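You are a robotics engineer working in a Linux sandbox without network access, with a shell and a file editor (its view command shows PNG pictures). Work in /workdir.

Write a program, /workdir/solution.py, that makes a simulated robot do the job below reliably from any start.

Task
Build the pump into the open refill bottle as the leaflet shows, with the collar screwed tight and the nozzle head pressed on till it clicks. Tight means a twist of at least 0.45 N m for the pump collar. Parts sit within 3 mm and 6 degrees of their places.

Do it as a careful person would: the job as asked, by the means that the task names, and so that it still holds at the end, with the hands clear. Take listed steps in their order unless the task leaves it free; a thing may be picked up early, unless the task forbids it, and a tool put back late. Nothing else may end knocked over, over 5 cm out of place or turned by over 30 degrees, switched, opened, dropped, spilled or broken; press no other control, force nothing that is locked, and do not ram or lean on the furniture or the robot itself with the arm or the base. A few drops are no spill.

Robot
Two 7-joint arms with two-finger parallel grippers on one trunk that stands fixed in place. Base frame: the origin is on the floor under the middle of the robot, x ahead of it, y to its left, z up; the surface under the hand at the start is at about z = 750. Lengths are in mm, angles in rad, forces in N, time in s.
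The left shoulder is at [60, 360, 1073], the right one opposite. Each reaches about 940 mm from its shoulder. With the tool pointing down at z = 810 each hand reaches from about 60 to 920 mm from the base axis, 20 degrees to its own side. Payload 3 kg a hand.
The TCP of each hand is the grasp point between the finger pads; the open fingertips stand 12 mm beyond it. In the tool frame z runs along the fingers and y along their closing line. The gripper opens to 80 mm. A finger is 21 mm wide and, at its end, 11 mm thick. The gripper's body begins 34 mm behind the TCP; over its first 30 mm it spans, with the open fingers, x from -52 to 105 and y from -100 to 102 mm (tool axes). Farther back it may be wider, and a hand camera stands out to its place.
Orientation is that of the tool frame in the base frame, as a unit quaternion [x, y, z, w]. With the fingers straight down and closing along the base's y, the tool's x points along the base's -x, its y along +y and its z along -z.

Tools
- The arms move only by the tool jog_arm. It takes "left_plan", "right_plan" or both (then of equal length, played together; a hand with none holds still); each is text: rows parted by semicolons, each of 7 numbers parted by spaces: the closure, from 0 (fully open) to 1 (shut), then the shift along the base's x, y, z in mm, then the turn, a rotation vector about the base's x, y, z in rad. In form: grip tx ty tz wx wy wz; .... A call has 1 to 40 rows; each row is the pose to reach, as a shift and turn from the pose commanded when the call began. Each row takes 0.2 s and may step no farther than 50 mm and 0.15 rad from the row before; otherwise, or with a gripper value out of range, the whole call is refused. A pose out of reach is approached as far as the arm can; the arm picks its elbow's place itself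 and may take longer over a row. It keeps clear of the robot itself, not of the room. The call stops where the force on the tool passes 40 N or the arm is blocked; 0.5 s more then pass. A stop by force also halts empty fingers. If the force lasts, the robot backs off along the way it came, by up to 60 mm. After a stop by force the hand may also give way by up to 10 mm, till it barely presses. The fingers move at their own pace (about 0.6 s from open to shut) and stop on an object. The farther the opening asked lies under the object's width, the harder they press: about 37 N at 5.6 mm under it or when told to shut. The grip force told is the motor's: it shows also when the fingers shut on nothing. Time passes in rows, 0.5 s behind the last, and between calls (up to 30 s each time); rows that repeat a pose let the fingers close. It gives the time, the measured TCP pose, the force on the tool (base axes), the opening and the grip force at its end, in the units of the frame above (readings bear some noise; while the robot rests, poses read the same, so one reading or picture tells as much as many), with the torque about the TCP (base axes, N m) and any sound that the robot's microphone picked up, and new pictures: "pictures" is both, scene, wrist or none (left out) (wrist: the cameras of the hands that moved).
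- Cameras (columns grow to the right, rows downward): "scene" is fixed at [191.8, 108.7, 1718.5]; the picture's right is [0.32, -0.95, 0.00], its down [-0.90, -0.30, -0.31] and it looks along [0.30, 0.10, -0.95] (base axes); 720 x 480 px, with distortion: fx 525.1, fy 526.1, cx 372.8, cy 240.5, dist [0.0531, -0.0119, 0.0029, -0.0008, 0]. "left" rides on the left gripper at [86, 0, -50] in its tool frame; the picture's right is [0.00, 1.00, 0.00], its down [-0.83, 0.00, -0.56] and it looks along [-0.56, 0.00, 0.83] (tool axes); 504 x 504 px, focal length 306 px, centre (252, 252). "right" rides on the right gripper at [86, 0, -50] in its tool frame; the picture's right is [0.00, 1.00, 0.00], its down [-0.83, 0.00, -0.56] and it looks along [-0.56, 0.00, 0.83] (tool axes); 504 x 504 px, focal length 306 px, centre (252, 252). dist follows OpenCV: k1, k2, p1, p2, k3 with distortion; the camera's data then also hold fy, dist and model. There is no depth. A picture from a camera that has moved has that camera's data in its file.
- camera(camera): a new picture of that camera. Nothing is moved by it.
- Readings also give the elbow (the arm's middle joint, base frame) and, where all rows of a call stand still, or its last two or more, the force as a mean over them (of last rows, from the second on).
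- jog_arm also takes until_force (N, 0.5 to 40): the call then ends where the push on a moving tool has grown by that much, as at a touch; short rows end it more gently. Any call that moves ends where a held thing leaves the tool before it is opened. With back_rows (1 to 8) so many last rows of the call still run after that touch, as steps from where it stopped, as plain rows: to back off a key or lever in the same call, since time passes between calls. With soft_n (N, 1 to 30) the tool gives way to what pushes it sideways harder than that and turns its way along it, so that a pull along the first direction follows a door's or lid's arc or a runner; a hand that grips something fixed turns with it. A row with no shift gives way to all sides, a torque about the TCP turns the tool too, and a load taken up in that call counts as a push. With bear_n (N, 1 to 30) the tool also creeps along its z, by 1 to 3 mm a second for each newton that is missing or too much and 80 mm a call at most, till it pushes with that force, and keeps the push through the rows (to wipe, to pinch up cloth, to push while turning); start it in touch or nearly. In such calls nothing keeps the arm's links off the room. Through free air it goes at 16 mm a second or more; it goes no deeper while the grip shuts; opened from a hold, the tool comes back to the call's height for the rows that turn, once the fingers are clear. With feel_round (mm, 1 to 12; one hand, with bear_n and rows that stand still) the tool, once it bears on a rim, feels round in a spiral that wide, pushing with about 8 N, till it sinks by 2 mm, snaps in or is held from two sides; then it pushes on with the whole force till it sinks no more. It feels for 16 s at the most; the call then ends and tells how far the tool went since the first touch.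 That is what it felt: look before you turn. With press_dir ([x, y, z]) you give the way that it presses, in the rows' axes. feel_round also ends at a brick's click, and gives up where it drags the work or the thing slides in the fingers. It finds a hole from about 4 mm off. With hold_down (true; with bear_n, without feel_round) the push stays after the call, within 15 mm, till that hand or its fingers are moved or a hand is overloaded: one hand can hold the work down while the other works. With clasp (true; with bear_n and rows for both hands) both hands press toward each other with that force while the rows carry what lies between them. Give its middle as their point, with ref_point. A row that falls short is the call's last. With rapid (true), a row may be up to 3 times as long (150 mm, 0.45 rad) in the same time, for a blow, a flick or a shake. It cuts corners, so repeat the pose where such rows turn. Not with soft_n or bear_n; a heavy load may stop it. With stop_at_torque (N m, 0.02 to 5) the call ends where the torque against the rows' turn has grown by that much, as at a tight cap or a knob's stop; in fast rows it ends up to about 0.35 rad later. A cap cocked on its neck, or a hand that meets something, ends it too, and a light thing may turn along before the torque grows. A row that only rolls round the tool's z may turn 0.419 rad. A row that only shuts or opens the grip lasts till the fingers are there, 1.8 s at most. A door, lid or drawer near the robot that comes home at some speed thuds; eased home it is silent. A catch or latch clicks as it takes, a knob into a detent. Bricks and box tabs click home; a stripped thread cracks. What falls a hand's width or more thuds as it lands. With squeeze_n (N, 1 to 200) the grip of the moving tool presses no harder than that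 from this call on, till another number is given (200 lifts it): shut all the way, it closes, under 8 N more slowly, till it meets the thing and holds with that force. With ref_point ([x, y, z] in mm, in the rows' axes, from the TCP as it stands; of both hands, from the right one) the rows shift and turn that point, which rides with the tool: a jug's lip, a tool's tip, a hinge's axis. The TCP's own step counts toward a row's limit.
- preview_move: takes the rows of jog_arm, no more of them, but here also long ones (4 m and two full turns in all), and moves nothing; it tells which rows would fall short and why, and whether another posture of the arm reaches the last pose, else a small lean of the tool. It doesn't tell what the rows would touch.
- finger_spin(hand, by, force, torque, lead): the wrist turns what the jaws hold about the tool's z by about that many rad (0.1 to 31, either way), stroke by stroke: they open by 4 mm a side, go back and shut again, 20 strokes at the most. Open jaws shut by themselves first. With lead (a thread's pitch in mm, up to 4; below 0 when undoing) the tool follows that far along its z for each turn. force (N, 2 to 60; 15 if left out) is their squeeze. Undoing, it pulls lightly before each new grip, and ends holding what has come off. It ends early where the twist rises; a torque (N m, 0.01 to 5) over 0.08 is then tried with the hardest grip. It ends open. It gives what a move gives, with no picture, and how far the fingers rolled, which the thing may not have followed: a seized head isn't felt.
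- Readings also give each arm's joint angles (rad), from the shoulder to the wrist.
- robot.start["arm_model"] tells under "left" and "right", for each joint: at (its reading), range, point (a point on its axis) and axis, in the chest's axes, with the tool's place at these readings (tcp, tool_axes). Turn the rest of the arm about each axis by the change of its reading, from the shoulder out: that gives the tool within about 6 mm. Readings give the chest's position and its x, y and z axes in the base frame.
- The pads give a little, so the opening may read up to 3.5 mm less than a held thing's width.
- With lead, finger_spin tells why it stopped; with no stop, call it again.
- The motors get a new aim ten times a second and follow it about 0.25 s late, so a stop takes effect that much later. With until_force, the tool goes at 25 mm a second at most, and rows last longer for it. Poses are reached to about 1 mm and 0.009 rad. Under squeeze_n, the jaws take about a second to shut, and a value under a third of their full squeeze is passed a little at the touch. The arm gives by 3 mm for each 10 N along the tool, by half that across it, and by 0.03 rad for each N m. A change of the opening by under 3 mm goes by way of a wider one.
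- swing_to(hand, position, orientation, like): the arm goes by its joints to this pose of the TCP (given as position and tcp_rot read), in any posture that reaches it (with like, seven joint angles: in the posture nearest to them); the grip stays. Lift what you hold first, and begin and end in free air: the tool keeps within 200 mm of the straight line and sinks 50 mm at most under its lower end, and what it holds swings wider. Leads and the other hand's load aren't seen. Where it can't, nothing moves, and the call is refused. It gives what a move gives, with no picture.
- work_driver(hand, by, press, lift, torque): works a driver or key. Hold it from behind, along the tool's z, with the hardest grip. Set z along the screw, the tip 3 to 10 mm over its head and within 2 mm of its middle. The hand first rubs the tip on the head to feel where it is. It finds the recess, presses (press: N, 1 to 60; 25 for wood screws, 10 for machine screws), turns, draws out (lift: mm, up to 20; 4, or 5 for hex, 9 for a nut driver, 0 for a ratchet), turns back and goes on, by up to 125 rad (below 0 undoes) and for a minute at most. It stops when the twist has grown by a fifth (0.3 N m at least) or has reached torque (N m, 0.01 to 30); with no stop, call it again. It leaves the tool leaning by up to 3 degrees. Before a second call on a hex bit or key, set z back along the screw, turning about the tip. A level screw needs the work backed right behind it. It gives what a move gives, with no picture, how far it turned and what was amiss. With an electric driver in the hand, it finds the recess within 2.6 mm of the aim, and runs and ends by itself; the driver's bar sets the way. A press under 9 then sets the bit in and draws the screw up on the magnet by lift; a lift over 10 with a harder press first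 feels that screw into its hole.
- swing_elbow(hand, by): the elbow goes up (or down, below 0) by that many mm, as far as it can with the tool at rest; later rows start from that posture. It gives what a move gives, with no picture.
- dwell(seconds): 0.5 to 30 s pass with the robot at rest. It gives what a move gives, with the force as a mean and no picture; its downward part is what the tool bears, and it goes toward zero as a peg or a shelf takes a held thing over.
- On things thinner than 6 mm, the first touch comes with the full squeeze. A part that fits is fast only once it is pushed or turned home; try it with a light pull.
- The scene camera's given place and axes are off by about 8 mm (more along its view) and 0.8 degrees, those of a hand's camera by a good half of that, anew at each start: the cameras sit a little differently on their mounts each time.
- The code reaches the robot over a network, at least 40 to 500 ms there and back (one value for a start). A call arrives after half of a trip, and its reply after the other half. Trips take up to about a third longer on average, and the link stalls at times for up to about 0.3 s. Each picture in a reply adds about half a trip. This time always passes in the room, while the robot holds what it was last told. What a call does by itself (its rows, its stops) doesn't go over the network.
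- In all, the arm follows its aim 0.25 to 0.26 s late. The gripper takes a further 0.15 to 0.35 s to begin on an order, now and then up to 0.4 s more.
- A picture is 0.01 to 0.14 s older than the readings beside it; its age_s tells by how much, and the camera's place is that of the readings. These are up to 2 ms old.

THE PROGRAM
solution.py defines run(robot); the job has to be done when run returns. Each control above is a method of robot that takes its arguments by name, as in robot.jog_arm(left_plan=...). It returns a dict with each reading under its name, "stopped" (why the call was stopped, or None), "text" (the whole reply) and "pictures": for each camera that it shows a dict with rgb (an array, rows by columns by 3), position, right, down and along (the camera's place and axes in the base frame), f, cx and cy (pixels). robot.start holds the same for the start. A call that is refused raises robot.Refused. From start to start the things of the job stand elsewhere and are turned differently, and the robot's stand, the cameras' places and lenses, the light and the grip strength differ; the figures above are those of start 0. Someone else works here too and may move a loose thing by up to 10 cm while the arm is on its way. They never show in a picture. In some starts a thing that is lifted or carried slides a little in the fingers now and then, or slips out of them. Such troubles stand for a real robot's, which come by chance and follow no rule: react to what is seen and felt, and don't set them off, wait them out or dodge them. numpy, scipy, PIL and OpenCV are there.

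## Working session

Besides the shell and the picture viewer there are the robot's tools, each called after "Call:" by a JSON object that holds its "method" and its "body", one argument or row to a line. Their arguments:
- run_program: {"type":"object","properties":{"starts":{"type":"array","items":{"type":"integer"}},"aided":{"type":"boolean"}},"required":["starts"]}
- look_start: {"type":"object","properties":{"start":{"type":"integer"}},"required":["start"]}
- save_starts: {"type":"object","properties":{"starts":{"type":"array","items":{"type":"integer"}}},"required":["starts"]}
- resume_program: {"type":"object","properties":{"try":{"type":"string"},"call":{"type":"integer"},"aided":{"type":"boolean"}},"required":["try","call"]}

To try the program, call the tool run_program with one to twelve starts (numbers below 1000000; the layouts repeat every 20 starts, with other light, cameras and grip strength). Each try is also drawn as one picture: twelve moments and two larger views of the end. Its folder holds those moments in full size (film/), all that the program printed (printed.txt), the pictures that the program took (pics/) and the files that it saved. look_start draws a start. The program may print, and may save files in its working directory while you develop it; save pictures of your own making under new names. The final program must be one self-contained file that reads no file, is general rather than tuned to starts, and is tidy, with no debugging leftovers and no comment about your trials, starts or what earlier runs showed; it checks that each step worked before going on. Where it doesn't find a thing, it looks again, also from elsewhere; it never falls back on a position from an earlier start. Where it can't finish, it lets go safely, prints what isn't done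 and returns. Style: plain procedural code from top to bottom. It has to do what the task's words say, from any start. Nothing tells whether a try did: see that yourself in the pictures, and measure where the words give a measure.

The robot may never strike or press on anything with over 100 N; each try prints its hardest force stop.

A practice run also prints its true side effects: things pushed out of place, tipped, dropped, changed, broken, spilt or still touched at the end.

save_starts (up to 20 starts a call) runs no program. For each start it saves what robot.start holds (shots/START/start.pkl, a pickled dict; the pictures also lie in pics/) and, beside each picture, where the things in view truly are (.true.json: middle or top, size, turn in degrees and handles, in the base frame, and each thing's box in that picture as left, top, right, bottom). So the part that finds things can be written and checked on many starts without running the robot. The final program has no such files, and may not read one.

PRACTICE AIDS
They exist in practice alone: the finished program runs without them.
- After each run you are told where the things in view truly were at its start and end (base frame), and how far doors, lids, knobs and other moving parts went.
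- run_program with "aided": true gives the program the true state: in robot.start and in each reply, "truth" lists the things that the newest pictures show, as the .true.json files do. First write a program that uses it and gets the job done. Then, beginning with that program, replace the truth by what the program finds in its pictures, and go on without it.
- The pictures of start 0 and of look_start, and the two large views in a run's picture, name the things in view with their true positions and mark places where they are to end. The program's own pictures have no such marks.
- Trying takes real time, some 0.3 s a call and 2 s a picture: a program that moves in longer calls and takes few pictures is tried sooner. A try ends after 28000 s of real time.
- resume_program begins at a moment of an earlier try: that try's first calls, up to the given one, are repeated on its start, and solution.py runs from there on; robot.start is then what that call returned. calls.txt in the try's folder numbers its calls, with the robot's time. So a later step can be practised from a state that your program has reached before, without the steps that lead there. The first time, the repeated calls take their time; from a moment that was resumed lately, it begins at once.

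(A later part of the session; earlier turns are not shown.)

```bash
cd /workdir; cat src/40_vision.py src/45_parts.py src/47_search.py
```

```text
# ---------------------------------------------------------------- pictures

def look(job, hand):
    """A new picture of a hand's camera, with the pose it was taken from."""
    return view_from(job.robot.camera(camera=hand)["pictures"][hand], hand, job.reading)


def view_from(picture, hand, reading):
    left, _, right = np.linalg.svd(np.c_[picture["right"], picture["down"], picture["along"]])
    lens = np.eye(4)
    lens[:3, :3] = left @ right
    rgb = picture["rgb"].astype(np.float32)
    grey = cv2.cvtColor(rgb, cv2.COLOR_RGB2GRAY)
    return SimpleNamespace(hand=hand, rgb=rgb, grey=grey, light=np.percentile(grey, 75), maps={}, f=picture["f"],
                           centre=np.array([picture["cx"], picture["cy"]]) - 0.5,
                           tool=put_at(reading[hand + "_position"], lens @ inv(LENS)),
                           grips={side: reading[side + "_grip_width"] for side in HANDS},
                           other=reading_pose(reading, other_of(hand)))


def camera_of(job, view):
    return view.tool @ LENS @ job.mount[view.hand]


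def pixels(job, view, points):
    seen = placed(inv(camera_of(job, view)), points)
    return seen[..., :2] / np.maximum(seen[..., 2:], 1) * view.f + view.centre


def sample(image, spots, order=1):
    return map_coordinates(image, [spots[..., 1], spots[..., 0]], order=order, mode="nearest")


def hull_of(spots):
    """The corners of the convex hull of picture points, by index, and the outward normal of each side."""
    order = cv2.convexHull(spots.astype(np.float32), returnPoints=False).ravel()
    sides = spots[np.roll(order, -1)] - spots[order]
    return order, sides[:, ::-1] * [1, -1] / np.maximum(norm(sides, axis=1, keepdims=True), 1e-9)


def outside(spots, corners):
    """How many pixels each spot lies outside the hull of the corners."""
    order, normals = hull_of(corners)
    return (spots @ normals.T - (corners[order] * normals).sum(axis=1)).max(axis=-1)


def gripper_solids(opening, body):
    half = opening / 2
    tip = corners_of((-10.5, 10.5), (half - 0.5, half + 11.5), (-9, 12.5))
    shank = np.vstack([corners_of((-10.5, 10.5), (half + 2, half + 14), [-8]),
                       corners_of((-11, 11), (half + 3, half + 27), [-36])])
    solids = [solid * [1, side, 1] for solid in (tip, shank) for side in (1, -1)]
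    return solids + body * [corners_of((-26, 26), (-102, 102), (-100, -34)), corners_of((-52, -30), (-16, 16), (-90, -45)),
                            corners_of((67, 105), (-20, 20), (-68, -34))]


def bottle_solids(job):
    body = np.vstack([corners_of((-33, 33), (-55, 55), (756, 782)), corners_of((-26, 26), (-47, 47), [858]), ring(24, 878, 8)])
    neck = np.vstack([ring(19, 870, 12), ring(19, NECK_Z + 1, 12)])
    return [placed(job.board @ shift(*BOTTLE_ON_BOARD), solid) for solid in (body, neck)]


def in_sight(job, view, points, screens=(), margin=2.5):
    """Which points are in the picture and not covered by a gripper or by a nearer one of the screens."""
    camera = camera_of(job, view)
    grippers = [placed(view.tool, solid) for solid in gripper_solids(view.grips[view.hand], False)]
    grippers += [placed(view.other, solid) for solid in gripper_solids(view.grips[other_of(view.hand)], True)]
    free_range = np.zeros(view.grey.shape, np.float32)
    free_range[5:486, 5:498] = 5000
    for index, solid in enumerate(list(screens) + grippers):
        if placed(inv(camera), solid)[:, 2].min() > 5:
            hull = cv2.convexHull(np.rint(pixels(job, view, solid)).astype(np.int32))
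            reach = norm(solid.mean(axis=0)[:2] - camera[:2, 3]) - 25 if index < len(screens) else 0
            cv2.fillConvexPoly(free_range, hull, reach)
            cv2.polylines(free_range, [hull], True, reach, int(2 * margin))
    return norm(points[..., :2] - camera[:2, 3], axis=-1) < sample(free_range, pixels(job, view, points), 0)


def edge_profiles(image, spots, normals, reach, floor, signed=True):
    """For each spot, how well an edge from bright inside to dark outside fits each offset along its normal."""
    offsets = np.arange(-reach - 1, reach + 1.01, 0.5)
    along = normals[:, None, ::-1] * [1, -1]
    line = spots[:, None] + offsets[:, None] * normals[:, None]
    values = np.mean([sample(image, line + step * along) for step in (-1, 0, 1)], axis=0)
    falls = values[:, :-4] - values[:, 4:]
    falls = np.maximum(falls, 0) if signed else abs(falls)
    return offsets[2:-2], falls / np.maximum(falls.max(axis=1, keepdims=True, initial=0), floor)


def nearest_edges(offsets, profiles):
    """The offset of each spot's best edge, a near one preferred, and how strong it is."""
    rows = np.arange(len(profiles))
    best = np.argmax(profiles * np.exp(-0.5 * (offsets / offsets[-1]) ** 2), axis=1)
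    for _ in range(2):
        steps = np.clip(best[:, None] + [-1, 0, 1], 0, len(offsets) - 1)
        best = steps[rows, profiles[rows[:, None], steps].argmax(axis=1)]
    before, peak, after = (profiles[rows, np.clip(best + step, 0, len(offsets) - 1)] for step in (-1, 0, 1))
    between = np.clip(0.5 * (after - before) / np.maximum(2 * peak - before - after, 1e-6), -1, 1)
    return offsets[best] + 0.5 * between, peak * (best > 0) * (best < len(offsets) - 1)


def nudge(values):
    return shift(*values[:3]) @ turn(*values[3:6])


# ---------------------------------------------------------------- the board and the leaflet

def plane_grid(frame, xs, ys, z):
    x, y = np.meshgrid(xs, ys, indexing="ij")
    return placed(frame, np.stack([x, y, np.full(x.shape, z)], axis=-1))


def correlate(image, kernel):
    return cv2.filter2D(image, -1, kernel.astype(np.float32), borderType=cv2.BORDER_CONSTANT)


def find_patch(job, views, colour, pattern, region):
    """The pose of a patch on the table that has less of this colour than what lies around it, or None."""
    xs, ys = np.arange(100, 1200, 4.0), np.arange(-700, 700, 4.0)
    grid = plane_grid(np.eye(4), xs, ys, TABLE_Z + 1)
    total, count = np.zeros((2, *grid.shape[:2]), np.float32)
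    for view in views:
        channels, spots = cv2.split(cv2.GaussianBlur(view.rgb, (0, 0), 1.5)), pixels(job, view, grid)
        tint = sample((channels[1] - channels[colour]) / (channels[1] + channels[colour] + 10), spots)
        seen = in_sight(job, view, grid) & (sample(view.grey, spots) > 0.5 * view.light)
        if seen.any():
            total += seen * np.clip(tint - np.percentile(tint[seen], 35), -0.01, 0.05)
            count += seen
    offsets = plane_grid(np.eye(4), *[np.arange(-280, 281, 4.0)] * 2, 0)
    found = []
    for yaw in radians(np.arange(-40, 41)):
        inner, outer = pattern(*placed(turn(z=-yaw), offsets)[..., :2].transpose(2, 0, 1))
        scores = correlate(total / np.maximum(count, 1), inner / inner.sum() - outer / outer.sum()) * region(grid)
        row, column = np.unravel_index(scores.argmax(), scores.shape)
        found.append((scores[row, column], xs[row], ys[column], yaw))
    score, x, y, yaw = max(found)
    return shift(x, y) @ turn(z=yaw) if score > 0.012 else None


def board_pattern(x, y):
    beyond = np.maximum(abs(x) - BOARD_HALF[0], abs(y) - BOARD_HALF[1])
    return (beyond < 0) & (beyond > -40), (beyond >= 0) & (beyond < 24)


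def leaflet_pattern(x, y):
    """The leaflet's front face seems to start at its foot and to cover the table behind that."""
    inner = (x > 0) & (x < 20) & (abs(y) < LEAFLET_WIDTH / 2)
    return inner, ~inner & (x > -16) & (x < 16) & (abs(y) < LEAFLET_WIDTH / 2 + 30)


def find_board(job, views):
    return find_patch(job, views, 2, board_pattern, lambda grid: abs(grid[..., 1]) < 450)


def find_leaflet(job, views):
    behind_board = inv(job.board @ shift(300))
    return find_patch(job, views, 0, leaflet_pattern, lambda grid: (abs(placed(behind_board, grid)[..., :2]) < (170, 280)).all(axis=-1))


def board_edges(job, view, reach):
    """Points of the board's outline in its own frame, where the picture shows them, and their normals."""
    rim, outward = [], []
    for axis, sign in product((0, 1), (1, -1)):
        for run in np.arange(18 - BOARD_HALF[1 - axis], BOARD_HALF[1 - axis] - 17, 7.0):
            rim.append([*np.roll([sign * BOARD_HALF[axis], run], axis), BOARD_Z])
            outward.append([*np.roll([sign, 0.0], axis), 0])
    rim, outward = np.array(rim), np.array(outward)
    spots = pixels(job, view, placed(job.board, rim))
    along = pixels(job, view, placed(job.board, rim + np.cross([0, 0, 1], outward))) - spots
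    normals = along[:, ::-1] * [-1, 1] / norm(along, axis=1, keepdims=True)
    offsets, strength = nearest_edges(*edge_profiles(view.grey, spots, normals, reach, 0.04 * view.light))
    side_shows = ((placed(inv(job.board), camera_of(job, view)[:3, 3]) - rim) * outward).sum(axis=1) > 0
    good = in_sight(job, view, placed(job.board, rim), bottle_solids(job), reach) & (strength > 0.7)
    good &= ~side_shows | (reach > 4)
    return rim[good], (spots + offsets[:, None] * normals)[good], normals[good]


def calibrate(job, views, cameras=True):
    """Fits the board's pose, and how each camera sits on its hand, to the board's outline; returns the misfit."""
    board, mount = job.board, dict(job.mount)
    spread = np.r_[50, 50, 0.2, np.tile([8, 8, 8, 0.012, 0.012, 0.012], 2)][:15 if cameras else 3]

    def misfits(values, edges):
        x, y, yaw, *rest = np.r_[values * spread, np.zeros(12)]
        job.board = board @ shift(x, y) @ turn(z=yaw)
        for index, hand in enumerate(HANDS):
            job.mount[hand] = mount[hand] @ nudge(rest[6 * index:])
        return np.concatenate([((pixels(job, view, placed(job.board, rim)) - spots) * normals).sum(axis=1)
                               for view, (rim, spots, normals) in zip(views, edges)] + [0.5 * values])

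    values = np.zeros(len(spread))
    for reach in (14, 8, 4, 2.5, 2.5):
        edges = [board_edges(job, view, reach) for view in views]
        values = least_squares(misfits, values, loss="cauchy", f_scale=reach / 7, args=(edges,)).x
        left_over = misfits(values, edges)
    return np.median(abs(left_over)) if len(left_over) > 30 * len(views) else np.inf


# ---------------------------------------------------------------- finding the parts

@cache
def part_solids(name):
    """The corners of the convex pieces of a part."""
    solids = [np.vstack([ring(radius, z) for z, radius in piece]) for piece in PROFILE[name]]
    if name == "head":
        cuts = [placed(shift(reach, 0, z) @ turn(y=pi / 2 + droop), ring(radius, 0, 12)) for reach, z, radius, droop in SPOUT]
        solids += [np.vstack(pair) for pair in zip(cuts, cuts[1:])]
    return solids


def shape_of(name):
    """What is to be seen of a part: pairs of a surface's look and the pieces that have it."""
    return [(name, part_solids(name))]


BORE = [("bore", [ring(9.1, LENGTH["barrel"])])]
STEM = [("piston", [np.vstack([ring(4.9, 22), ring(4.9, 50.4), ring(4, 52)])])]


def edge_map(view, kind):
    """A picture whose values fall at the outline of such a surface, and the least fall that counts as an edge."""
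    if kind not in view.maps:
        if kind == "piston":
            view.maps[kind] = view.rgb[..., 2] - view.rgb[..., 0], 0.15 * view.light
        elif kind == "spring":
            disc = cv2.getStructuringElement(cv2.MORPH_ELLIPSE, (15, 15))
            closed, opened = (cv2.morphologyEx(view.grey, way, disc) for way in (cv2.MORPH_CLOSE, cv2.MORPH_OPEN))
            view.maps[kind] = cv2.GaussianBlur((closed - opened) / (closed + 20), (0, 0), 0.8), 0.15
        elif kind == "barrel":
            view.maps[kind] = view.rgb[..., 2], 0.07 * view.light
        else:
            view.maps[kind] = -np.sqrt(view.grey + 5), 0.12 * np.sqrt(view.light)
    return view.maps[kind]


def outline(job, view, solids, pose, screens, gap):
    """Points in the part's frame that lie on its visible outline, and the outline's normals there."""
    spots = [pixels(job, view, placed(pose, solid)) for solid in solids]
    points, normals = [], []
    for index, solid in enumerate(solids):
        order, sides = hull_of(spots[index])
        ends = np.r_[order, order[0]]
        run = np.r_[0, np.cumsum(norm(np.diff(spots[index][ends], axis=0), axis=1))]
        marks = np.linspace(0, run[-1], min(int(run[-1] / gap), 150) + 2)[:-1] + 1e-6
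        side = np.searchsorted(run, marks) - 1
        part = ((marks - run[side]) / np.diff(run)[side])[:, None]
        rim = solid[ends[side]] * (1 - part) + solid[ends[side + 1]] * part
        beside = pixels(job, view, placed(pose, rim)) + sides[side]
        bare = np.all([outside(beside, other) > 0.9 for other in spots], axis=0)
        points.append(rim[bare])
        normals.append(sides[side][bare])
    points, normals = np.vstack(points), np.vstack(normals)
    seen = in_sight(job, view, placed(pose, points), screens)
    return points[seen], normals[seen]


def outline_evidence(job, shape, views, pose, axes, reach, screens):
    """For all outline points: how far each small move shifts them, their edge profiles, and their weights."""
    slopes, profiles, weights = [], [], []
    for view, (kind, solids) in product(views, shape):
        scale = view.f / norm(placed(pose, solids[-1]).mean(axis=0) - camera_of(job, view)[:3, 3])
        points, normals = outline(job, view, solids, pose, screens, max(2, 1.5 * scale))
        spots = pixels(job, view, placed(pose, points))
        moved = [pixels(job, view, placed(axes @ nudge(step) @ inv(axes) @ pose, points)) for step in np.eye(6) * 1e-3]
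        slopes.append(((np.array(moved) - spots) * normals).sum(axis=2).T * 1e3)
        image, floor = edge_map(view, kind)
        offsets, profile = edge_profiles(image, spots, normals, reach, floor, signed=kind != "barrel")
        profiles.append(profile)
        weights.append(np.full(len(spots), 1 / (1 + 0.4 * scale ** 2)))
    return np.vstack(slopes), offsets, np.vstack(profiles), np.concatenate(weights)


def edge_share(job, shape, views, pose, screens):
    """The share of the shape's outline at which the views have an edge."""
    _, offsets, profiles, _ = outline_evidence(job, shape, views, pose, pose, 4, screens)
    return profiles[:, abs(offsets) <= 0.5].max(axis=1).mean() if len(profiles) >= 12 else 0.0


def fit_shape(job, shape, views, pose, axes, spread, screens=(), reaches=(12, 6, 3, 2)):
    """Moves a shape from a first guess onto its outline in the views.

    spread tells how far it may be off, in shifts along and turns about the axes. Returns the pose
    and the share of the outline that has an edge.
    """
    spread, total, guess = np.maximum(spread, 1e-6), np.zeros(6), pose
    random = np.random.default_rng(0)
    for reach in reaches:
        slopes, offsets, profiles, trust = outline_evidence(job, shape, views, pose, axes, reach, screens)
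        if len(slopes) < 12:
            return guess, 0.0
        if reach > 4:
            padded = np.pad(gaussian_filter1d(profiles, reach / 6, axis=1), ((0, 0), (1, 1)))
            middle, scatter = np.zeros(6), np.diag((spread * reach / reaches[0]) ** 2)
            for _ in range(5):
                trials = random.multivariate_normal(middle, scatter, 600)
                columns = np.clip(np.rint((trials @ slopes.T + reach) * 2) + 1, 0, len(offsets) + 1).astype(int)
                scores = padded[np.arange(len(slopes)), columns].mean(axis=1)
                best = trials[np.argsort(0.004 * (((total + trials) / spread) ** 2).sum(axis=1) - scores)[:30]]
                middle, scatter = best.mean(axis=0), np.cov(best.T) * 1.5
            total += middle
        else:
            found, strength = nearest_edges(offsets, profiles)
            step = np.zeros(6)
            for _ in range(6):
                weights = trust * strength ** 2 / (1 + ((slopes @ step - found) / (0.3 * reach)) ** 2)
                step = np.linalg.solve(slopes.T * weights @ slopes + np.diag(spread ** -2),
                                       slopes.T * weights @ found - total / spread ** 2)
            total += step
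        pose = axes @ nudge(total) @ inv(axes) @ guess
    return pose, edge_share(job, shape, views, pose, screens)


def upright(pose):
    """The pose stood straight about its foot."""
    return put_at(pose[:3, 3], turn(z=yaw_of(pose)))


def screens_of(job, name):
    """The things that may hide a loose part."""
    others = [placed(pose, solid) for other, pose in job.loose.items() if other != name for solid in part_solids(other)]
    return bottle_solids(job) + others


def fit_loose(job, name, views, pose, slack):
    """Fits a part that rests on the table, up to slack mm from the pose given."""
    screens = screens_of(job, name)
    spin = 0.03 * slack * (abs(pose[2, 2]) < 0.7 or name == "head")
    axes = shift(*placed(pose, [0, 0, LENGTH[name] / 2]))
    pose, quality = fit_shape(job, shape_of(name), views, pose, axes, [slack, slack, 1.5, 0.08, 0.08, spin], screens)
    if tilt_of(pose) < radians(5):
        flat = put_at([*placed(pose, [0, 0, LENGTH[name] / 2])[:2], floor_under(job, pose[:3, 3])], upright(pose))
        flat, flat_quality = fit_shape(job, shape_of(name), views, flat, axes, [1, 1, 0.5, 0, 0, spin / 2], screens, (3, 2))
        if flat_quality > quality - 0.08:
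            return flat, flat_quality
    return pose, quality


def fit_held(job, name, views, tool, held):
    """Fits a part between the fingers, where it may have slid or swung; returns its pose in the base frame."""
    shape = shape_of(name) + BORE * (name == "barrel")
    near = fit_shape(job, shape, views, tool @ held, tool, [1.5, 0.5, 1.5, 0.015, 0.04, 0.03], reaches=(8, 5, 3, 2))
    far = fit_shape(job, shape, views, tool @ held, tool, [5, 0.7, 5, 0.04, 0.2, 0.1], reaches=(40, 20, 10, 5, 3, 2))
    return far if far[1] > near[1] + 0.04 else near


def likeness(view, name):
    """How much each pixel looks like the part, from 0 to 1."""
    red, _, blue = cv2.split(cv2.GaussianBlur(view.rgb, (0, 0), 0.8))
    tint = (blue - red) / (blue + red + 20)
    bluish = np.clip((tint - np.median(tint) - 0.15) / 0.15, 0, 1)
    dark = np.clip((0.55 - view.grey / view.light) / 0.15, 0, 1)
    if name == "barrel":
        ground = cv2.medianBlur(view.rgb.astype(np.uint8), 61).astype(np.float32)
        paler = tint - (ground[..., 2] - ground[..., 0]) / (ground[..., 2] + ground[..., 0] + 20)
        return np.clip((paler - 0.008) / 0.015, 0, 1) * np.clip((blue / (ground[..., 2] + 1) - 0.85) / 0.15, 0, 1) * (1 - bluish)
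    if name == "spring":
        square = np.ones((5, 5))
        coils = cv2.morphologyEx(view.grey, cv2.MORPH_BLACKHAT, square) / (cv2.dilate(view.grey, square) + 0.3 * view.light)
        coils = cv2.morphologyEx(cv2.morphologyEx(coils, cv2.MORPH_CLOSE, square), cv2.MORPH_OPEN, square)
        solid = cv2.dilate(cv2.morphologyEx(np.maximum(bluish, dark), cv2.MORPH_OPEN, square), square)
        return np.clip((coils - 0.03) / 0.07, 0, 1) * (1 - solid)
    return bluish if name == "piston" else dark


def filled(job, views, maps, points):
    """How much each point in space looks like the part from all views that show it."""
    seen = np.array([in_sight(job, view, points, bottle_solids(job)) for view in views])
    likes = np.array([sample(image, pixels(job, view, points), 0) for view, image in zip(views, maps)])
    return ((seen * likes).sum(axis=0) / np.maximum(seen.sum(axis=0) + 0.2, 2.5)) ** 2 * (leaflet_gap(job, points) > 3)


@cache
def part_pattern(name):
    """Points just inside the part's surface, and points a little outside it."""
    skin = part_skin(name)
    cloud = np.random.default_rng(0).uniform(skin.min(axis=0) - 9, skin.max(axis=0) + 9, (30000, 3))
    faces = [ConvexHull(solid).equations for solid in part_solids(name)]
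    depth = np.min([(cloud @ face[:, :3].T + face[:, 3]).max(axis=1) for face in faces], axis=0)
    return cloud[(depth < 0) & (depth > -4)][:500], cloud[(depth > 3) & (depth < 8)][:500]


def stances(name):
    """The poses in which the part can rest on a floor at height 0, with its bulk over the origin."""
    bulk = np.average(part_discs(name)[:, :3], axis=0, weights=part_discs(name)[:, 3] ** 2)
    for tilt, spin, lift in STANCES[name]:
        round_from_above = tilt % 180 == 0 and name != "head"
        for yaw in radians(np.arange(0, 360, 360 if round_from_above else 10)):
            pose = turn(z=yaw) @ turn(x=radians(tilt)) @ turn(z=radians(spin)) @ shift(*-bulk)
            yield shift(z=lift - placed(pose, part_skin(name))[:, 2].min()) @ pose


def part_guesses(job, name, views, cell=2.5):
    """Score and pose of the likeliest places of a part, the best first."""
    maps = [likeness(view, name) for view in views]
    floor = plane_grid(job.board, np.arange(-230, 330, 4.0), np.arange(-400, 400, 4.0), 0)
    floor[..., 2] = floor_under(job, floor)
    columns = sum(filled(job, views, maps, floor + [0, 0, height]) for height in (7, 17, 27))
    spots = cv2.GaussianBlur(columns, (0, 0), 1.5) - cv2.GaussianBlur(columns, (0, 0), 6)
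    reach = int(max(LENGTH[name], 60) / cell) + 4
    across = np.arange(-reach, reach + 1) * cell
    block = corners_of(across, across, np.arange(26) * cell).reshape(len(across), len(across), -1, 3)
    steps = corners_of(range(-5, 6), range(-5, 6), [0])
    strides = np.array([block.shape[1] * block.shape[2], block.shape[2], 1])
    guesses = []
    for _ in range(5):
        row, column = np.unravel_index(spots.argmax(), spots.shape)
        cv2.circle(spots, (int(column), int(row)), 5, -1, -1)
        space = filled(job, views, maps, floor[row, column] + block).ravel()
        for pose in stances(name):
            cells = [np.rint(placed(pose, points) / cell) + [reach, reach, 0] for points in part_pattern(name)]
            inner, outer = (space[((steps @ strides)[:, None] + part[part[:, 2] >= 0] @ strides).astype(int)] for part in cells)
            scores = inner.mean(axis=1) - outer.mean(axis=1)
            guesses.append((scores.max(), shift(*floor[row, column] + cell * steps[scores.argmax()]) @ pose))
    return sorted(guesses, key=lambda guess: -guess[0])


def find_part(job, name, views):
    """The pose of a loose part, or None if the views do not show it."""
    tried, found = [], []
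    guesses = part_guesses(job, name, views)
    for score, guess in guesses:
        marks = placed(guess, part_discs(name)[:, :3])
        taken = any(norm((guess - other)[:2, 3]) < 20 for other in job.loose.values() if name == "head")
        if score > max(0.15, 0.7 * guesses[0][0]) and not taken and all(abs(marks - other).max() > 15 for other in tried):
            tried.append(marks)
            pose, quality = fit_loose(job, name, views, guess, 3)
            found.append((quality + score, quality, pose))
            if quality > 0.8 or len(tried) == 6:
                break
    _, quality, pose = max(found, key=lambda fit: fit[0], default=(0, 0, None))
    return pose if quality > 0.6 else None
```

```bash
cd /workdir; cat src/50_plan.py src/60_task.py
```

```text
# ---------------------------------------------------------------- choosing how to hold a part

def sight_room(job, tool, target, blocks):
    """How far the camera's line of sight to the target keeps from the blocks."""
    return room(job, np.linspace((tool @ LENS)[:3, 3], target, 14)[:-2], blocks)


def grip_choices(job, name, pose, hand, blocks):
    """Cost, tool pose and opening of each grip for which there is room."""
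    lying = tilt_of(pose) > radians(40)
    level = np.arctan2(pose[2, 1], pose[2, 0])
    yaws = level + radians([0, 180, 15, -15, 30, -30] if lying else np.arange(0, 360, 15))
    if name == "head":
        yaws = radians([0, 15, -15, 30, -30, 180, 165, 195, 150, 210])
    leans = radians([-60, -75, -90, -105, 75, 90, 105] if lying else [0, 10, -10, 20, -20, 30, -30, 40, -40])
    skin, body = placed(pose, part_skin(name)), cKDTree(BODY_SKIN)
    for yaw, lean, spare in product(yaws, leans, (24, 12)):
        tool = pose @ shift(z=GRIP_AT[name]) @ pointing(yaw, lean)
        opening = WIDTH[name] + spare
        tips = placed(tool, finger_skin(opening))
        lift = max(0, (floor_under(job, tips) + 2 - tips[:, 2]).max())
        tool = shift(z=lift) @ tool
        if tool[2, 2] > -0.7 or lift > 10 or body.query(placed(inv(tool), skin))[0].min() < 12:
            continue
        gap = hand_room(job, hand, tool, opening, blocks)
        if gap > 2:
            hidden = sight_room(job, shift(z=HOVER) @ tool, placed(pose, [0, 0, GRIP_AT[name] - 10]), blocks) < 8
            away = tool[:2, 3] - [60, SIDE[hand] * 360]
            easy_yaw = np.arctan2(away[1], away[0]) - SIDE[hand] * radians(20) + pi
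            yield (80 / min(gap, 25) + 0.3 * lift + 2 * (spare < 24) + 6 * hidden
                   + (20 * abs(tool[2, 1]) + 2 * abs(abs(lean) - pi / 2) if lying else 6 * abs(lean))
                   + 3 * abs(np.sin(yaw)) * (name == "head")
                   + max(0, norm(away) - 550) / 50 + norm(away) / 200 - np.cos(yaw_of(tool) - easy_yaw)), tool, opening


def seat_choices(job, name, hand, held):
    """Tool poses that put the part in its place, the best first; held is its pose in the tool's frame."""
    yaws = [yaw_of(job.board) + SPOUT_ON_BOARD] if name == "head" else radians(np.arange(0, 360, 15))
    tools = [shift(*job.axis, max(PUSH_Z[name], SEAT_Z[name])) @ turn(z=yaw) @ inv(held) for yaw in yaws]
    camera_side, wrist_side = np.array([-0.85, 0.5 * SIDE[hand], 0]), np.array([-0.4, 0.9 * SIDE[hand], 0])
    tools.sort(key=lambda tool: 2 * tool[:3, 2] @ wrist_side - tool[:3, 0] @ camera_side)
    blocks = below_neck(obstacles(job, but=name))
    for tool in tools:
        if hand_room(job, hand, tool, WIDTH[name] + 12, blocks) > 5:
            yield tool


def below_neck(blocks):
    return blocks[blocks[:, 5] < NECK_Z]


def over_seat(name, seat):
    return shift(z=VIEW_Z[name] - max(PUSH_Z[name], SEAT_Z[name])) @ seat


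def can_seat(job, name, hand, held):
    for seat in seat_choices(job, name, hand, held):
        joints = reaches(job, hand, seat)
        if joints is not None and wrist_room(job, hand, joints, obstacles(job, but=name)) > 10:
            if follow(job, hand, joints, [over_seat(name, seat)], 0.08):
                return True
    return False


def grip_plans(job, name, pose):
    """Hand, tool pose and opening with which the part can be both taken and built in, the best first."""
    blocks = obstacles(job, but=name)
    plans = [(*choice, hand) for hand in HANDS for choice in grip_choices(job, name, pose, hand, blocks)]
    for _, tool, opening, hand in sorted(plans, key=lambda plan: plan[0]):
        if any(hand == bad_hand and norm(turn_between(tool, bad)) < 0.4 for bad_hand, bad in job.bad_grips):
            continue
        joints = reaches(job, hand, tool)
        if joints is not None and wrist_room(job, hand, joints, blocks) > 8 and can_seat(job, name, hand, inv(tool) @ pose):
            yield hand, tool, opening


def watch_choices(job, hand, target):
    """Tool poses from which this hand's camera sees, from the side, what the other hand holds over the target."""
    worker = tool_of(job, other_of(hand))
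    screen = cKDTree(placed(worker, HAND_SKIN[other_of(hand)]))
    blocks = obstacles(job)
    choices = []
    for yaw, lean, distance in product(radians(np.arange(0, 360, 15)), radians([10, 20, 30, -85]), (200, 230, 260, 300)):
        tool = facing(target, distance, yaw, lean)
        lens = tool @ LENS
        across = abs(lens[:2, 2] @ worker[:2, 1]) / norm(lens[:2, 2])
        own_side = lens[:2, 2] @ [0.5, -0.85 * SIDE[hand]] / norm(lens[:2, 2])
        sight = np.linspace(lens[:3, 3], target + [0, 0, 10], 25)
        if across > 0.55 and own_side > 0.2 and screen.query(sight)[0].min() > 18:
            choices.append((distance / 100 - across - 0.5 * own_side + 2 * abs(lens[2, 2] + 0.6), tool))
    for _, tool in sorted(choices, key=lambda choice: choice[0]):
        joints = reaches(job, hand, tool) if hand_room(job, hand, tool, 80, blocks) > 20 else None
        if joints is not None and other_arm_room(job, hand, tool, joints) > 30:
            yield tool


# ---------------------------------------------------------------- looking round

def tour(job, hand, poses):
    """Pictures from those of the poses that the hand gets to."""
    return [look(job, hand) for pose in poses if travel(job, hand, pose)]


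def locate_board(job):
    """Looks down from high over the table until the board shows."""
    views = []
    for (x, y), hand in product(((520, 110), (600, 0), (450, 260)), HANDS):
        park(job, other_of(hand))
        views += tour(job, hand, [facing([x, SIDE[hand] * y, TABLE_Z], 450, 0, radians(-20))])
        board = find_board(job, views)
        if board is not None:
            job.board, job.leaflet = board, board @ shift(160)
            return
    raise Trouble("the board with the bottle is nowhere to be seen")


def look_round(job, places):
    views = []
    for hand, side in SIDE.items():
        park(job, other_of(hand))
        views += tour(job, hand, [facing(placed(job.board, [x, side * y, TABLE_Z]), distance, side * radians(yaw), radians(lean))
                                  for x, y, distance, yaw, lean in places])
    return views


def survey(job, wanted):
    """Finds the board, the leaflet and the loose parts anew; looks from more places if the wanted part is missing."""
    for _ in range(3):
        views = look_round(job, WIDE_LOOKS)
        board = find_board(job, views)
        if board is None:
            locate_board(job)
            continue
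        job.board = board
        if calibrate(job, views) < 0.4:
            break
    else:
        raise Trouble("the board's edges cannot be made out")
    if not job.built:
        job.axis = placed(job.board, [*BOTTLE_ON_BOARD, 0])[:2]
    leaflet = find_leaflet(job, views)
    job.leaflet = job.board @ shift(160) if leaflet is None else leaflet
    job.loose = {}
    for more_places in ([], NEAR_LOOKS):
        views += look_round(job, more_places) if more_places else []
        for name in ("collar", "head", "piston", "barrel", "spring"):
            pose = None if name in job.built or name in job.loose else find_part(job, name, views)
            if pose is not None:
                job.loose[name] = pose
        if wanted in job.loose:
            return
    raise Trouble(f"the {wanted} is nowhere to be seen")


# ---------------------------------------------------------------- taking a part and putting it back

def holds(job, hand, name):
    return -3.5 < job.reading[hand + "_grip_width"] - WIDTH[name] < 2


def approach(job, name):
    """Brings a hand over a loose part; returns the hand, the pose and opening of the grip, and two close pictures."""
    for hand, tool, opening in islice(grip_plans(job, name, job.loose[name]), 10):
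        park(job, other_of(hand))
        job.opening[hand] = 80
        views = tour(job, hand, [shift(z=2 * HOVER) @ tool @ shift(y=50 * SIDE[hand])])
        if travel(job, hand, shift(z=HOVER) @ tool) and can_go_on(job, hand, tool, obstacles(job, but=name)):
            return hand, tool, opening, views + [look(job, hand)]
        job.bad_grips.append((hand, tool))
    raise Trouble(f"there is no room to grip the {name}")


def take(job, name):
    """Lifts a loose part and notes it in job.hold; False if that did not work."""
    hand, tool, opening, views = approach(job, name)
    before = job.loose.pop(name)
    pose, _ = fit_loose(job, name, views, before, 5)
    if edge_share(job, shape_of(name), views[-1:], pose, screens_of(job, name)) < 0.5:
        return False
    tool = pose @ inv(before) @ tool
    if norm((pose - before)[:3, 3]) > 5 or hand_room(job, hand, tool, opening, obstacles(job)) < 1:
        job.loose[name] = pose
        return False
    job.opening[hand] = opening
    move(job, hand, shift(z=HOVER - 10) @ tool)
    if move(job, hand, tool, 10, until_force=6):
        settle(job, hand, tool)
        set_grip(job, hand, 0, squeeze_n=SQUEEZE[name])
        held = inv(tool_of(job, hand)) @ pose
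        if holds(job, hand, name) and rise(job, hand, HOVER, 15) and holds(job, hand, name):
            job.hold = SimpleNamespace(name=name, hand=hand, held=held, taken_at=tool)
            return True
    else:
        job.bad_grips.append((hand, tool))
    let_go(job, hand, opening)
    return False


def let_go(job, hand, opening):
    job.hold = None
    set_grip(job, hand, opening)
    rise(job, hand, 50)


def still_holds(job):
    """Whether the part is still between the fingers; forgets it if it is not."""
    if job.hold and not holds(job, job.hold.hand, job.hold.name):
        let_go(job, job.hold.hand, 80)
    return job.hold is not None


def put_back(job):
    """Sets the held part down where it was taken from."""
    if still_holds(job):
        hold = job.hold
        park(job, other_of(hold.hand))
        if not travel(job, hold.hand, shift(z=30) @ hold.taken_at, placed(hold.held, part_skin(hold.name))):
            raise Trouble(f"the {hold.name} cannot be set down")
        move(job, hold.hand, hold.taken_at, 4, until_force=4)
        let_go(job, hold.hand, WIDTH[hold.name] + 12)
        job.bad_grips.append((hold.hand, hold.taken_at))


# ---------------------------------------------------------------- building a part in

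def carry(job):
    """Brings the held part upright over the bottle; False if it does not get there."""
    hold = job.hold
    for seat in seat_choices(job, hold.name, hold.hand, hold.held):
        arrived = travel(job, hold.hand, over_seat(hold.name, seat), placed(hold.held, part_skin(hold.name)))
        if not still_holds(job):
            return False
        if arrived and can_go_on(job, hold.hand, seat, obstacles(job)):
            return True
    return False


def find_opening(job, name, views, screens):
    """Notes in job.axis where the barrel's mouth or the piston's stem, which takes this part, is seen."""
    shape, foot = (BORE, SEAT_Z["barrel"]) if name in ("spring", "piston") else (STEM, SEAT_Z["piston"])
    top = np.vstack(shape[0][1])[:, 2].max()
    axes = shift(*job.axis, foot + top)
    pose, quality = fit_shape(job, shape, views, shift(*job.axis, foot), axes, [2, 2, 0.5, 0.01, 0.01, 0], screens, (8, 4, 2))
    if quality > 0.6:
        job.axis = placed(pose, [0, 0, top])[:2]


def check_hold(job):
    """Measures with both cameras how the part sits in the fingers and where it has to go; False if it is not seen."""
    hold, watcher = job.hold, other_of(job.hold.hand)
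    aim = np.r_[job.axis, VIEW_Z[hold.name] + (55 if hold.name == "barrel" else -10)]
    watching = any(travel(job, watcher, pose) for pose in islice(watch_choices(job, watcher, aim), 12))
    views = [look(job, hold.hand)] + ([look(job, watcher)] if watching else [])
    tool = tool_of(job, hold.hand)
    park(job, watcher)
    pose, quality = fit_held(job, hold.name, views, tool, hold.held)
    if quality < 0.5:
        return False
    hold.held = inv(tool) @ pose
    if hold.name != "barrel":
        find_opening(job, hold.name, views, [placed(pose, solid) for solid in part_solids(hold.name)])
    return True


def is_straight(job):
    pose = tool_of(job, job.hold.hand) @ job.hold.held
    turned = abs(wrapped(yaw_of(pose) - yaw_of(job.board) - SPOUT_ON_BOARD)) if job.hold.name == "head" else 0
    return max(tilt_of(pose), turned) < MOST_TILT[job.hold.name]


def lower_in(job, aside):
    """Lowers the held part into its opening, this far aside of where that was seen; True if it went deep enough."""
    name, hand, held = job.hold.name, job.hold.hand, job.hold.held
    tool, guide = tool_of(job, hand), placed(held, [0, 0, GUIDE_AT[name]])
    tool = shift(*(job.axis + aside - placed(tool, guide)[:2]), -(tool @ held)[2, 3]) @ tool
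    move(job, hand, shift(z=VIEW_Z[name]) @ tool, 10)
    if move(job, hand, shift(z=ENGAGE_Z[name]) @ tool, 5, until_force=4):
        settle(job, hand, shift(z=ENGAGE_Z[name]) @ tool, guide)
        rise(job, hand, PUSH_Z[name] - ENGAGE_Z[name], 2 + (name == "barrel"), until_force=24 if name == "head" else 4)
    job.clicked = "snap" in job.reading["text"]
    if (tool_of(job, hand) @ held)[2, 3] < RELEASE_Z[name] or job.clicked:
        return True
    rise(job, hand, VIEW_Z[name] - (tool_of(job, hand) @ held)[2, 3], 10)
    return False


def insert(job):
    """Puts the held part into the bottle and lets go; False if it is lost or does not go in."""
    name, hand = job.hold.name, job.hold.hand
    for aside in ((0, 0), (0, 0), (1, 0), (-1, 0), (0, 1), (0, -1)):
        for _ in range(3):
            if not (carry(job) and check_hold(job) and still_holds(job)):
                return False
            if is_straight(job):
                break
        if lower_in(job, np.array(aside)):
            let_go(job, hand, WIDTH[name] + 14)
            job.built.append(name)
            return True
        if not still_holds(job):
            return False
    return False


# ---------------------------------------------------------------- fastening and checking

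def from_above(job, hand, z, yaw=0.0):
    return shift(*job.axis, z) @ pointing(yaw - SIDE[hand] * radians(30))


def inspect(job, hand, z):
    """A steep and a slanting picture of what is at this height over the bottle."""
    job.opening[hand] = 80
    views = []
    for distance, lean, yaws in ((170, -31, (30, 0, 60, -30)), (190, 12, (70, 40, 10))):
        poses = (facing([*job.axis, z], distance, -SIDE[hand] * radians(yaw), radians(lean)) for yaw in yaws)
        if any(travel(job, hand, pose) for pose in poses):
            views.append(look(job, hand))
    if not views:
        raise Trouble("the top of the bottle cannot be looked at")
    return views


def seen_in_bottle(job, name, hand):
    """The pose in which a part sits in the bottle, or None if it is not there."""
    top = SEAT_Z[name] + LENGTH[name]
    views = inspect(job, hand, top)
    shape = {"barrel": BORE, "piston": STEM}.get(name, shape_of(name))
    tilt = 0.08 * (name in ("collar", "head"))
    guesses = [shift(*job.axis, SEAT_Z[name] + rise) @ turn(z=yaw_of(job.board) + SPOUT_ON_BOARD) for rise in (0, 6, 12)]
    fits = [fit_shape(job, shape, views, guess, shift(*job.axis, top), [2, 2, 3, tilt, tilt, 0.1 * (name == "head")])
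            for guess in guesses]
    pose, quality = max(fits, key=lambda fit: fit[1])
    return pose if quality > 0.6 else None


def spring_in_barrel(job, hand):
    """Whether the spring's top coil shows deep in the barrel."""
    views = inspect(job, hand, SEAT_Z["barrel"] + LENGTH["barrel"])
    return True


def screw_on(job, hand):
    """Turns the collar from above till the twist has risen; False if it does not rise."""
    job.opening[hand] = WIDTH["collar"] + 16
    if not travel(job, hand, from_above(job, hand, 975)) or not move(job, hand, from_above(job, hand, 926), 5, until_force=5):
        rise(job, hand, 50)
        return False
    for call in range(5):
        tool = tool_of(job, hand)
        settle(job, hand, put_at([*job.axis, np.clip(tool[2, 3], 922.5, 926)], tool))
        job.reading = job.robot.finger_spin(hand=hand, by=8, force=30, torque=TWIST, lead=3)
        if "twist" in (job.reading["stopped"] or ""):
            break
        set_grip(job, hand, WIDTH["collar"] + 16)
    tight = "twist" in (job.reading["stopped"] or "")
    let_go(job, hand, WIDTH["collar"] + 16)
    return tight


def press_home(job, hand, name):
    """Presses on top of a part with shut fingers."""
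    top = SEAT_Z[name] + LENGTH[name] + 12
    job.opening[hand] = 0
    if travel(job, hand, from_above(job, hand, top + 35)):
        move(job, hand, from_above(job, hand, top - 12), 2, until_force=30 if name == "head" else 4)
        job.clicked = job.clicked or "snap" in job.reading["text"]
        rise(job, hand, 40)


def finish(job, name, hand):
    """Checks a part that was put in and makes it fast; False if it is not in the bottle."""
    if name == "spring":
        return spring_in_barrel(job, hand)
    fast = name != "collar"
    for _ in range(5):
        pose = seen_in_bottle(job, name, hand)
        if pose is None:
            return False
        job.axis = placed(pose, [0, 0, LENGTH[name] * (0.5 if name == "collar" else 1)])[:2]
        if fast and pose[2, 3] < SEAT_Z[name] + 2.5:
            return True
        if name == "collar":
            fast = screw_on(job, hand)
        else:
            press_home(job, hand, name)
    raise Trouble(f"the {name} does not go home")


def build_in(job, name):
    job.bad_grips = []
    for _ in range(8):
        if name not in job.loose:
            survey(job, name)
        if take(job, name):
            hand = job.hold.hand
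            if not insert(job):
                put_back(job)
            elif finish(job, name, hand):
                return
            else:
                job.built.remove(name)
    raise Trouble(f"the {name} does not get into the bottle")


def new_job(robot):
    job = SimpleNamespace(robot=robot, reading=robot.start, board=shift(5000), leaflet=shift(5000), axis=None, loose={},
                          built=[], hold=None, clicked=False, bad_grips=[], rest_joints={},
                          opening={hand: 80 for hand in HANDS}, mount={hand: np.eye(4) for hand in HANDS})
    for hand in HANDS:
        job.rest_joints[hand] = follow(job, hand, joints_of(job, hand), glide(tool_of(job, hand), resting(hand)))[-1]
    return job


def run(robot):
    job = new_job(robot)
    left_to_do = list(ORDER)
    try:
        locate_board(job)
        while left_to_do:
            build_in(job, left_to_do[0])
            left_to_do.pop(0)
    except (Trouble, robot.Refused) as trouble:
        print(f"Not done: {', '.join(left_to_do)}; {trouble}")
        put_back(job)
    for hand in HANDS:
        park(job, hand)
```

```bash
cd /workdir; cat proxy.py data.py lv.py truthlib.py; cat runs/015_start44/dev.txt; cat runs/015_start42/dev.txt | head -60
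```

```text
import pickle,time
class Proxy:
    def __init__(s,robot): s._r=robot; s.start=robot.start; s.Refused=robot.Refused; s.log=[('start',{},dict(robot.start),'')]; s.tag=''; s.T={}; s.see(robot.start)
    def see(s,r):
        for t in r.get('truth') or []: s.T[t['name']]=t
    def __getattr__(s,n):
        f=getattr(s._r,n)
        def g(**k):
            r=f(**k); s.log.append((n,k,dict(r),s.tag)); s.see(r)
            if n=='preview_move':
                if 'every row' not in r['text']: print('      #',len(s.log)-1,'preview:',r['text'][:160].replace('\n',' '),file=s.out)
            else:
                ex=[l for l in r['text'].split('\n') if l.startswith(('stopped','heard'))]
                if ex: print('      #',len(s.log)-1,n,' / '.join(e[:90] for e in ex),file=s.out)
            return r
        return g
    def save(s): pickle.dump(s.log,open('log.pkl','wb'))
import pickle,glob,numpy as np,cv2,os
import main as M
from types import SimpleNamespace as NS
from truthlib import tpose,NAMES
np.set_printoptions(precision=2,suppress=True,linewidth=220)
RUNS=sorted(glob.glob('/workdir/runs/01[34]_*'))
def load(run):
    L=pickle.load(open(run+'/log.pkl','rb')); V=[]; reading=L[0][2]; T={}
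    for i,(n,k,r,tag) in enumerate(L):
        if 'left_position' in r: reading=r
        for t in r.get('truth') or []: T[t['name']]=t
        for c,p in (r.get('pictures') or {}).items():
            if c!='scene':
                v=M.view_from(p,c,reading); v.tag=tag or 'start'; v.i=i; v.T=dict(T); v.now={t['name']:t for t in r.get('truth') or []}; V.append(v)
    job=NS(robot=NS(start=L[0][2]),reading=reading,bias={h:np.zeros(3) for h in M.HANDS},mount={h:np.eye(4) for h in M.HANDS},built=[],loose={},board=np.eye(4),leaflet=M.shift(2000))
    f=run+'/cal.pkl'
    if os.path.exists(f): job.board,job.mount,job.bias=pickle.load(open(f,'rb'))
    return job,V
INV={v:k for k,v in NAMES.items()}
def crop(job,v,name,pose,size=300,solids=None,screens=(),feat=False,label='',rad=None):
    solids=solids or M.part_solids(name)
    sp=M.pixels(job,v,M.placed(pose,np.vstack(solids))); c=(sp.max(0)+sp.min(0))/2; r=rad or (sp.max(0)-sp.min(0)).max()/2*1.15+5; k=size/2/r
    up=-1 if M.camera_of(job,v)[2,1]>0 else 1
    A=np.array([[k*up,0,size/2-k*up*c[0]],[0,k*up,size/2-k*up*c[1]]])
    src=((v.rgb/255)**.6*255).astype(np.uint8)
    if feat: m=M.edge_map(v,name)[0]; src=np.dstack([cv2.normalize(m,None,0,255,cv2.NORM_MINMAX).astype(np.uint8)]*3)
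    im=cv2.warpAffine(src,A,(size,size),flags=cv2.INTER_CUBIC)
    p,n=M.outline(job,v,solids,pose,screens,2.5)
    for u in M.pixels(job,v,M.placed(pose,p))@A[:,:2].T+A[:,2]: cv2.circle(im,(int(round(u[0])),int(round(u[1]))),1,(255,0,0),-1)
    cv2.putText(im,label or f'{v.i} {v.tag}',(2,12),0,.42,(255,255,0)); return im
from rect import tile
import pickle,sys,numpy as np,cv2
from rect import tile
L=pickle.load(open(sys.argv[1]+'/log.pkl','rb')); ims=[]
for a in sys.argv[3:]:
    for i,(n,k,r,tag) in enumerate(L):
        if a==str(i) or (not a.isdigit() and a in tag):
            for c,p in r.get('pictures',{}).items():
                m=p['rgb']; m=m[:,108:612] if c=='scene' else m[::-1,::-1] if p['down'][2]>0 else m
                m=np.ascontiguousarray(m); cv2.putText(m,f'{i} {c[0]} {tag}',(3,14),0,.5,(255,0,0)); ims.append(m)
tile(ims,int(sys.argv[2]))
import numpy as np, json, glob, pickle
import main as M
NAMES={'pump barrel':'barrel','pump spring':'spring','pump piston':'piston','pump collar':'collar','nozzle head':'head'}
def tpose(t):
    n=NAMES[t['name']]
    R=M.turn(z=np.radians(t['yaw']))@M.turn(x=np.radians(t['tilt']) if t['tilt']>45 else 0)
    return M.shift(*t['centre'])@R@M.shift(-14.0 if n=='head' else 0,0,-M.LENGTH[n]/2)
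def start_truth(s):
    T={}
    for f in glob.glob(f'/workdir/shots/{s}/pics/*.true.json'):
        for t in json.load(open(f))['things']: T[t['name']]=t
    return T
> locate_board  #1 0s
locate_board : None 
> survey barrel #6 6s
  calibrate : 0.09 
  find_leaflet : [812. 172.   0.] t0.0 y2 
  find_part collar: [740.9  67.5 755.1] t0.0 y-0    TRUE [741.0, 67.0, 774.0] t0 y143.0 z756.0
  find_part head: [520.  147.8 755.7] t0.0 y127    TRUE [512.0, 158.0, 767.0] t0 y127.0 z756.0
  find_part piston: [586.1 115.5 756.3] t0.0 y0    TRUE [586.0, 115.0, 782.0] t0 y-35.0 z756.0
  find_part barrel: [715.4 204.6 783.6] t90.4 y-90    TRUE [640.0, 204.0, 782.0] t90 y-90.0 z764.0
  find_part spring: [579.9 259.7 755.9] t0.0 y0    TRUE [580.0, 259.0, 776.0] t0 y145.0 z756.0
survey barrel: None 
> take barrel #41 58s
  approach barrel: left, [565.9 204.6 782.5] t164.6 y-180, 46.00, [2] 
take barrel: False 
> survey barrel #60 115s
  calibrate : 0.09 
  find_leaflet : [812. 172.   0.] t0.0 y2 
  find_part collar: [740.8  67.7 755.3] t0.0 y-0    TRUE [741.0, 67.0, 774.0] t0 y143.0 z756.0
  find_part head: [520.  147.7 756. ] t0.0 y127    TRUE [512.0, 158.0, 767.0] t0 y127.0 z756.0
  find_part piston: [586.1 115.4 756.5] t0.0 y0    TRUE [586.0, 115.0, 782.0] t0 y-35.0 z756.0
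  find_part barrel: [710.9 204.  784.1] t90.7 y-90    TRUE [636.0, 204.0, 782.0] t90 y-89.0 z760.0
  find_part spring: [579.8 259.5 755.9] t0.0 y0    TRUE [580.0, 259.0, 776.0] t0 y145.0 z756.0
survey barrel: None 
> take barrel #95 165s
  approach barrel: left, [561.4 204.  782.3] t164.3 y180, 46.00, [2] 
take barrel: True left w21.0 f25.9
> carry barrel #112 218s
carry barrel: True 
> check_hold barrel #114 224s
  fit_held barrel: [645.1  79.7 918.7] t0.9 y15, 0.75    TRUE [643.0, 80.0, 995.0] t0 y-61.0 z920.0
check_hold barrel: True 
is_straight barrel: True 
> lower_in barrel #121 238s
      # 124 jog_arm stopped in row 20 (left hand): the force on the tool changed by as much as was asked; the 
lower_in barrel: True foot [644.7  78.7 762.7] clicked False
> seen_in_bottle barrel #127 254s
seen_in_bottle barrel: [642.   80.  764.9] t0.0 y-91    TRUE [642.0, 80.0, 839.0] t0 y-61.0 z764.0
finish barrel: True axis [642.  80.]
> take spring #134 275s
  approach spring: left, [579.8 259.5 793.9] t180.0 y123, 38.50, [2] 
take spring: True left w14.4 f25.7
> carry spring #146 298s
carry spring: True 
> check_hold spring #148 301s
  fit_held spring: [641.2  80.4 939.3] t0.7 y30, 0.85    TRUE [641.0, 81.0, 959.0] t0 y-160.0 z939.0
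  find_opening spring: None axis [642.5  79.3]
check_hold spring: True 
is_straight spring: True 
> lower_in spring #155 314s
lower_in spring: True foot [642.4  79.6 890.6] clicked False
> spring_in_barrel  #164 329s
Traceback (most recent call last):
  File "/workdir/devrun.py", line 35, in run
    try: M.run(P)
         ~~~~~^^^
  File "/workdir/main.py", line 1276, in run
    build_in(job, left_to_do[0])
    ~~~~~~~~^^^^^^^^^^^^^^^^^^^^
  File "/workdir/main.py", line 1254, in build_in
    elif finish(job, name, hand):
         ~~~~~~^^^^^^^^^^^^^^^^^
  File "/workdir/devrun.py", line 22, in g
    try: r=f(job,*a,**k)
           ~^^^^^^^^^^^^
  File "/workdir/main.py", line 1229, in finish
    return spring_in_barrel(job, hand)
  File "/workdir/devrun.py", line 28, in g
    if fn in('find_part','fit_held','seen_in_bottle','spring_in_barrel') and INV[name] in P.T: t=P.T[INV[name]]; x=f'   TRUE {t["centre"]} t{t["tilt"]} y{t["yaw"]} z{t["foot_top_z"][0]}'
                                                                             ~~~^^^^^^
KeyError: ''
> locate_board  #1 0s
locate_board : None 
> survey barrel #6 4s
  calibrate : 0.10 
  find_leaflet : [744.  68.   0.] t0.0 y-9 
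  find_part collar: [418.8 -23.4 755.8] t0.0 y0    TRUE [419.0, -24.0, 774.0] t0 y37.0 z756.0
  find_part head: [ 520.7 -197.9  755.6] t0.0 y-63    TRUE [527.0, -210.0, 767.0] t0 y-63.0 z756.0
  find_part piston: [345.8 -80.5 760. ] t94.7 y-92    TRUE [321.0, -80.0, 757.0] t95 y-93.0 z745.0
  find_part barrel: [564.7 104.9 783. ] t90.3 y-90    TRUE [490.0, 104.0, 782.0] t90 y-90.0 z764.0
  find_part spring: [631.9 -87.5 749.6] t0.0 y0    TRUE [632.0, -88.0, 770.0] t0 y125.0 z750.0
survey barrel: None 
> take barrel #41 50s
  approach barrel: left, [415.2 104.7 782.3] t179.7 y-180, 46.00, [2] 
take barrel: True left w20.8 f30.8
> carry barrel #58 100s
carry barrel: True 
> check_hold barrel #61 122s
  fit_held barrel: [492.2 -21.5 919.3] t0.2 y75, 0.80    TRUE [492.0, -22.0, 995.0] t0 y74.0 z920.0
check_hold barrel: True 
is_straight barrel: True 
> lower_in barrel #68 134s
      # 74 jog_arm stopped in row 21 (left hand): the force on the tool changed by as much as was asked; the 
lower_in barrel: True foot [492.9 -21.2 763.2] clicked False
> seen_in_bottle barrel #77 153s
seen_in_bottle barrel: [492.2 -19.9 764.5] t0.0 y-91    TRUE [492.0, -20.0, 839.0] t0 y74.0 z764.0
finish barrel: True axis [492.2 -19.9]
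> take spring #85 163s
  approach spring: right, [631.9 -87.5 787.6] t180.0 y-159, 38.50, [2] 
take spring: True right w14.0 f23.5
> carry spring #102 191s
carry spring: True 
> check_hold spring #104 194s
  fit_held spring: [492.6 -22.6 943.6] t1.2 y15, 0.98    TRUE [492.0, -23.0, 962.0] t0 y144.0 z942.0
  find_opening spring: None axis [492.2 -20. ]
check_hold spring: True 
is_straight spring: True 
> lower_in spring #111 206s
lower_in spring: True foot [492.2 -19.3 890.6] clicked False
> spring_in_barrel  #120 220s
Traceback (most recent call last):
  File "/workdir/devrun.py", line 35, in run
    try: M.run(P)
         ~~~~~^^^
  File "/workdir/main.py", line 1276, in run
    build_in(job, left_to_do[0])
    ~~~~~~~~^^^^^^^^^^^^^^^^^^^^
  File "/workdir/main.py", line 1254, in build_in
    elif finish(job, name, hand):
         ~~~~~~^^^^^^^^^^^^^^^^^
  File "/workdir/devrun.py", line 22, in g
    try: r=f(job,*a,**k)
           ~^^^^^^^^^^^^
  File "/workdir/main.py", line 1229, in finish
    return spring_in_barrel(job, hand)
  File "/workdir/devrun.py", line 28, in g
    if fn in('find_part','fit_held','seen_in_bottle','spring_in_barrel') and INV[name] in P.T: t=P.T[INV[name]]; x=f'   TRUE {t["centre"]} t{t["tilt"]} y{t["yaw"]} z{t["foot_top_z"][0]}'
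                                                                             ~~~^^^^^^
KeyError: ''
```

```bash
cd /workdir; ls runs | tail -30; ls runs/015_start44
```

```text
002_start2
003_start13
004_start10
005_start10
006_start10
007_start10
008_start10
009_start10
010_start10
011_start10
012_start10
013_start21
014_start20
014_start23
014_start24
014_start25
014_start27
014_start28
014_start29
014_start32
014_start33
014_start34
014_start36
014_start38
015_start42
015_start44
015_start46
015_start55
calls.txt
dev.txt
film
film.png
log.pkl
pics
printed.txt
solution.py
```

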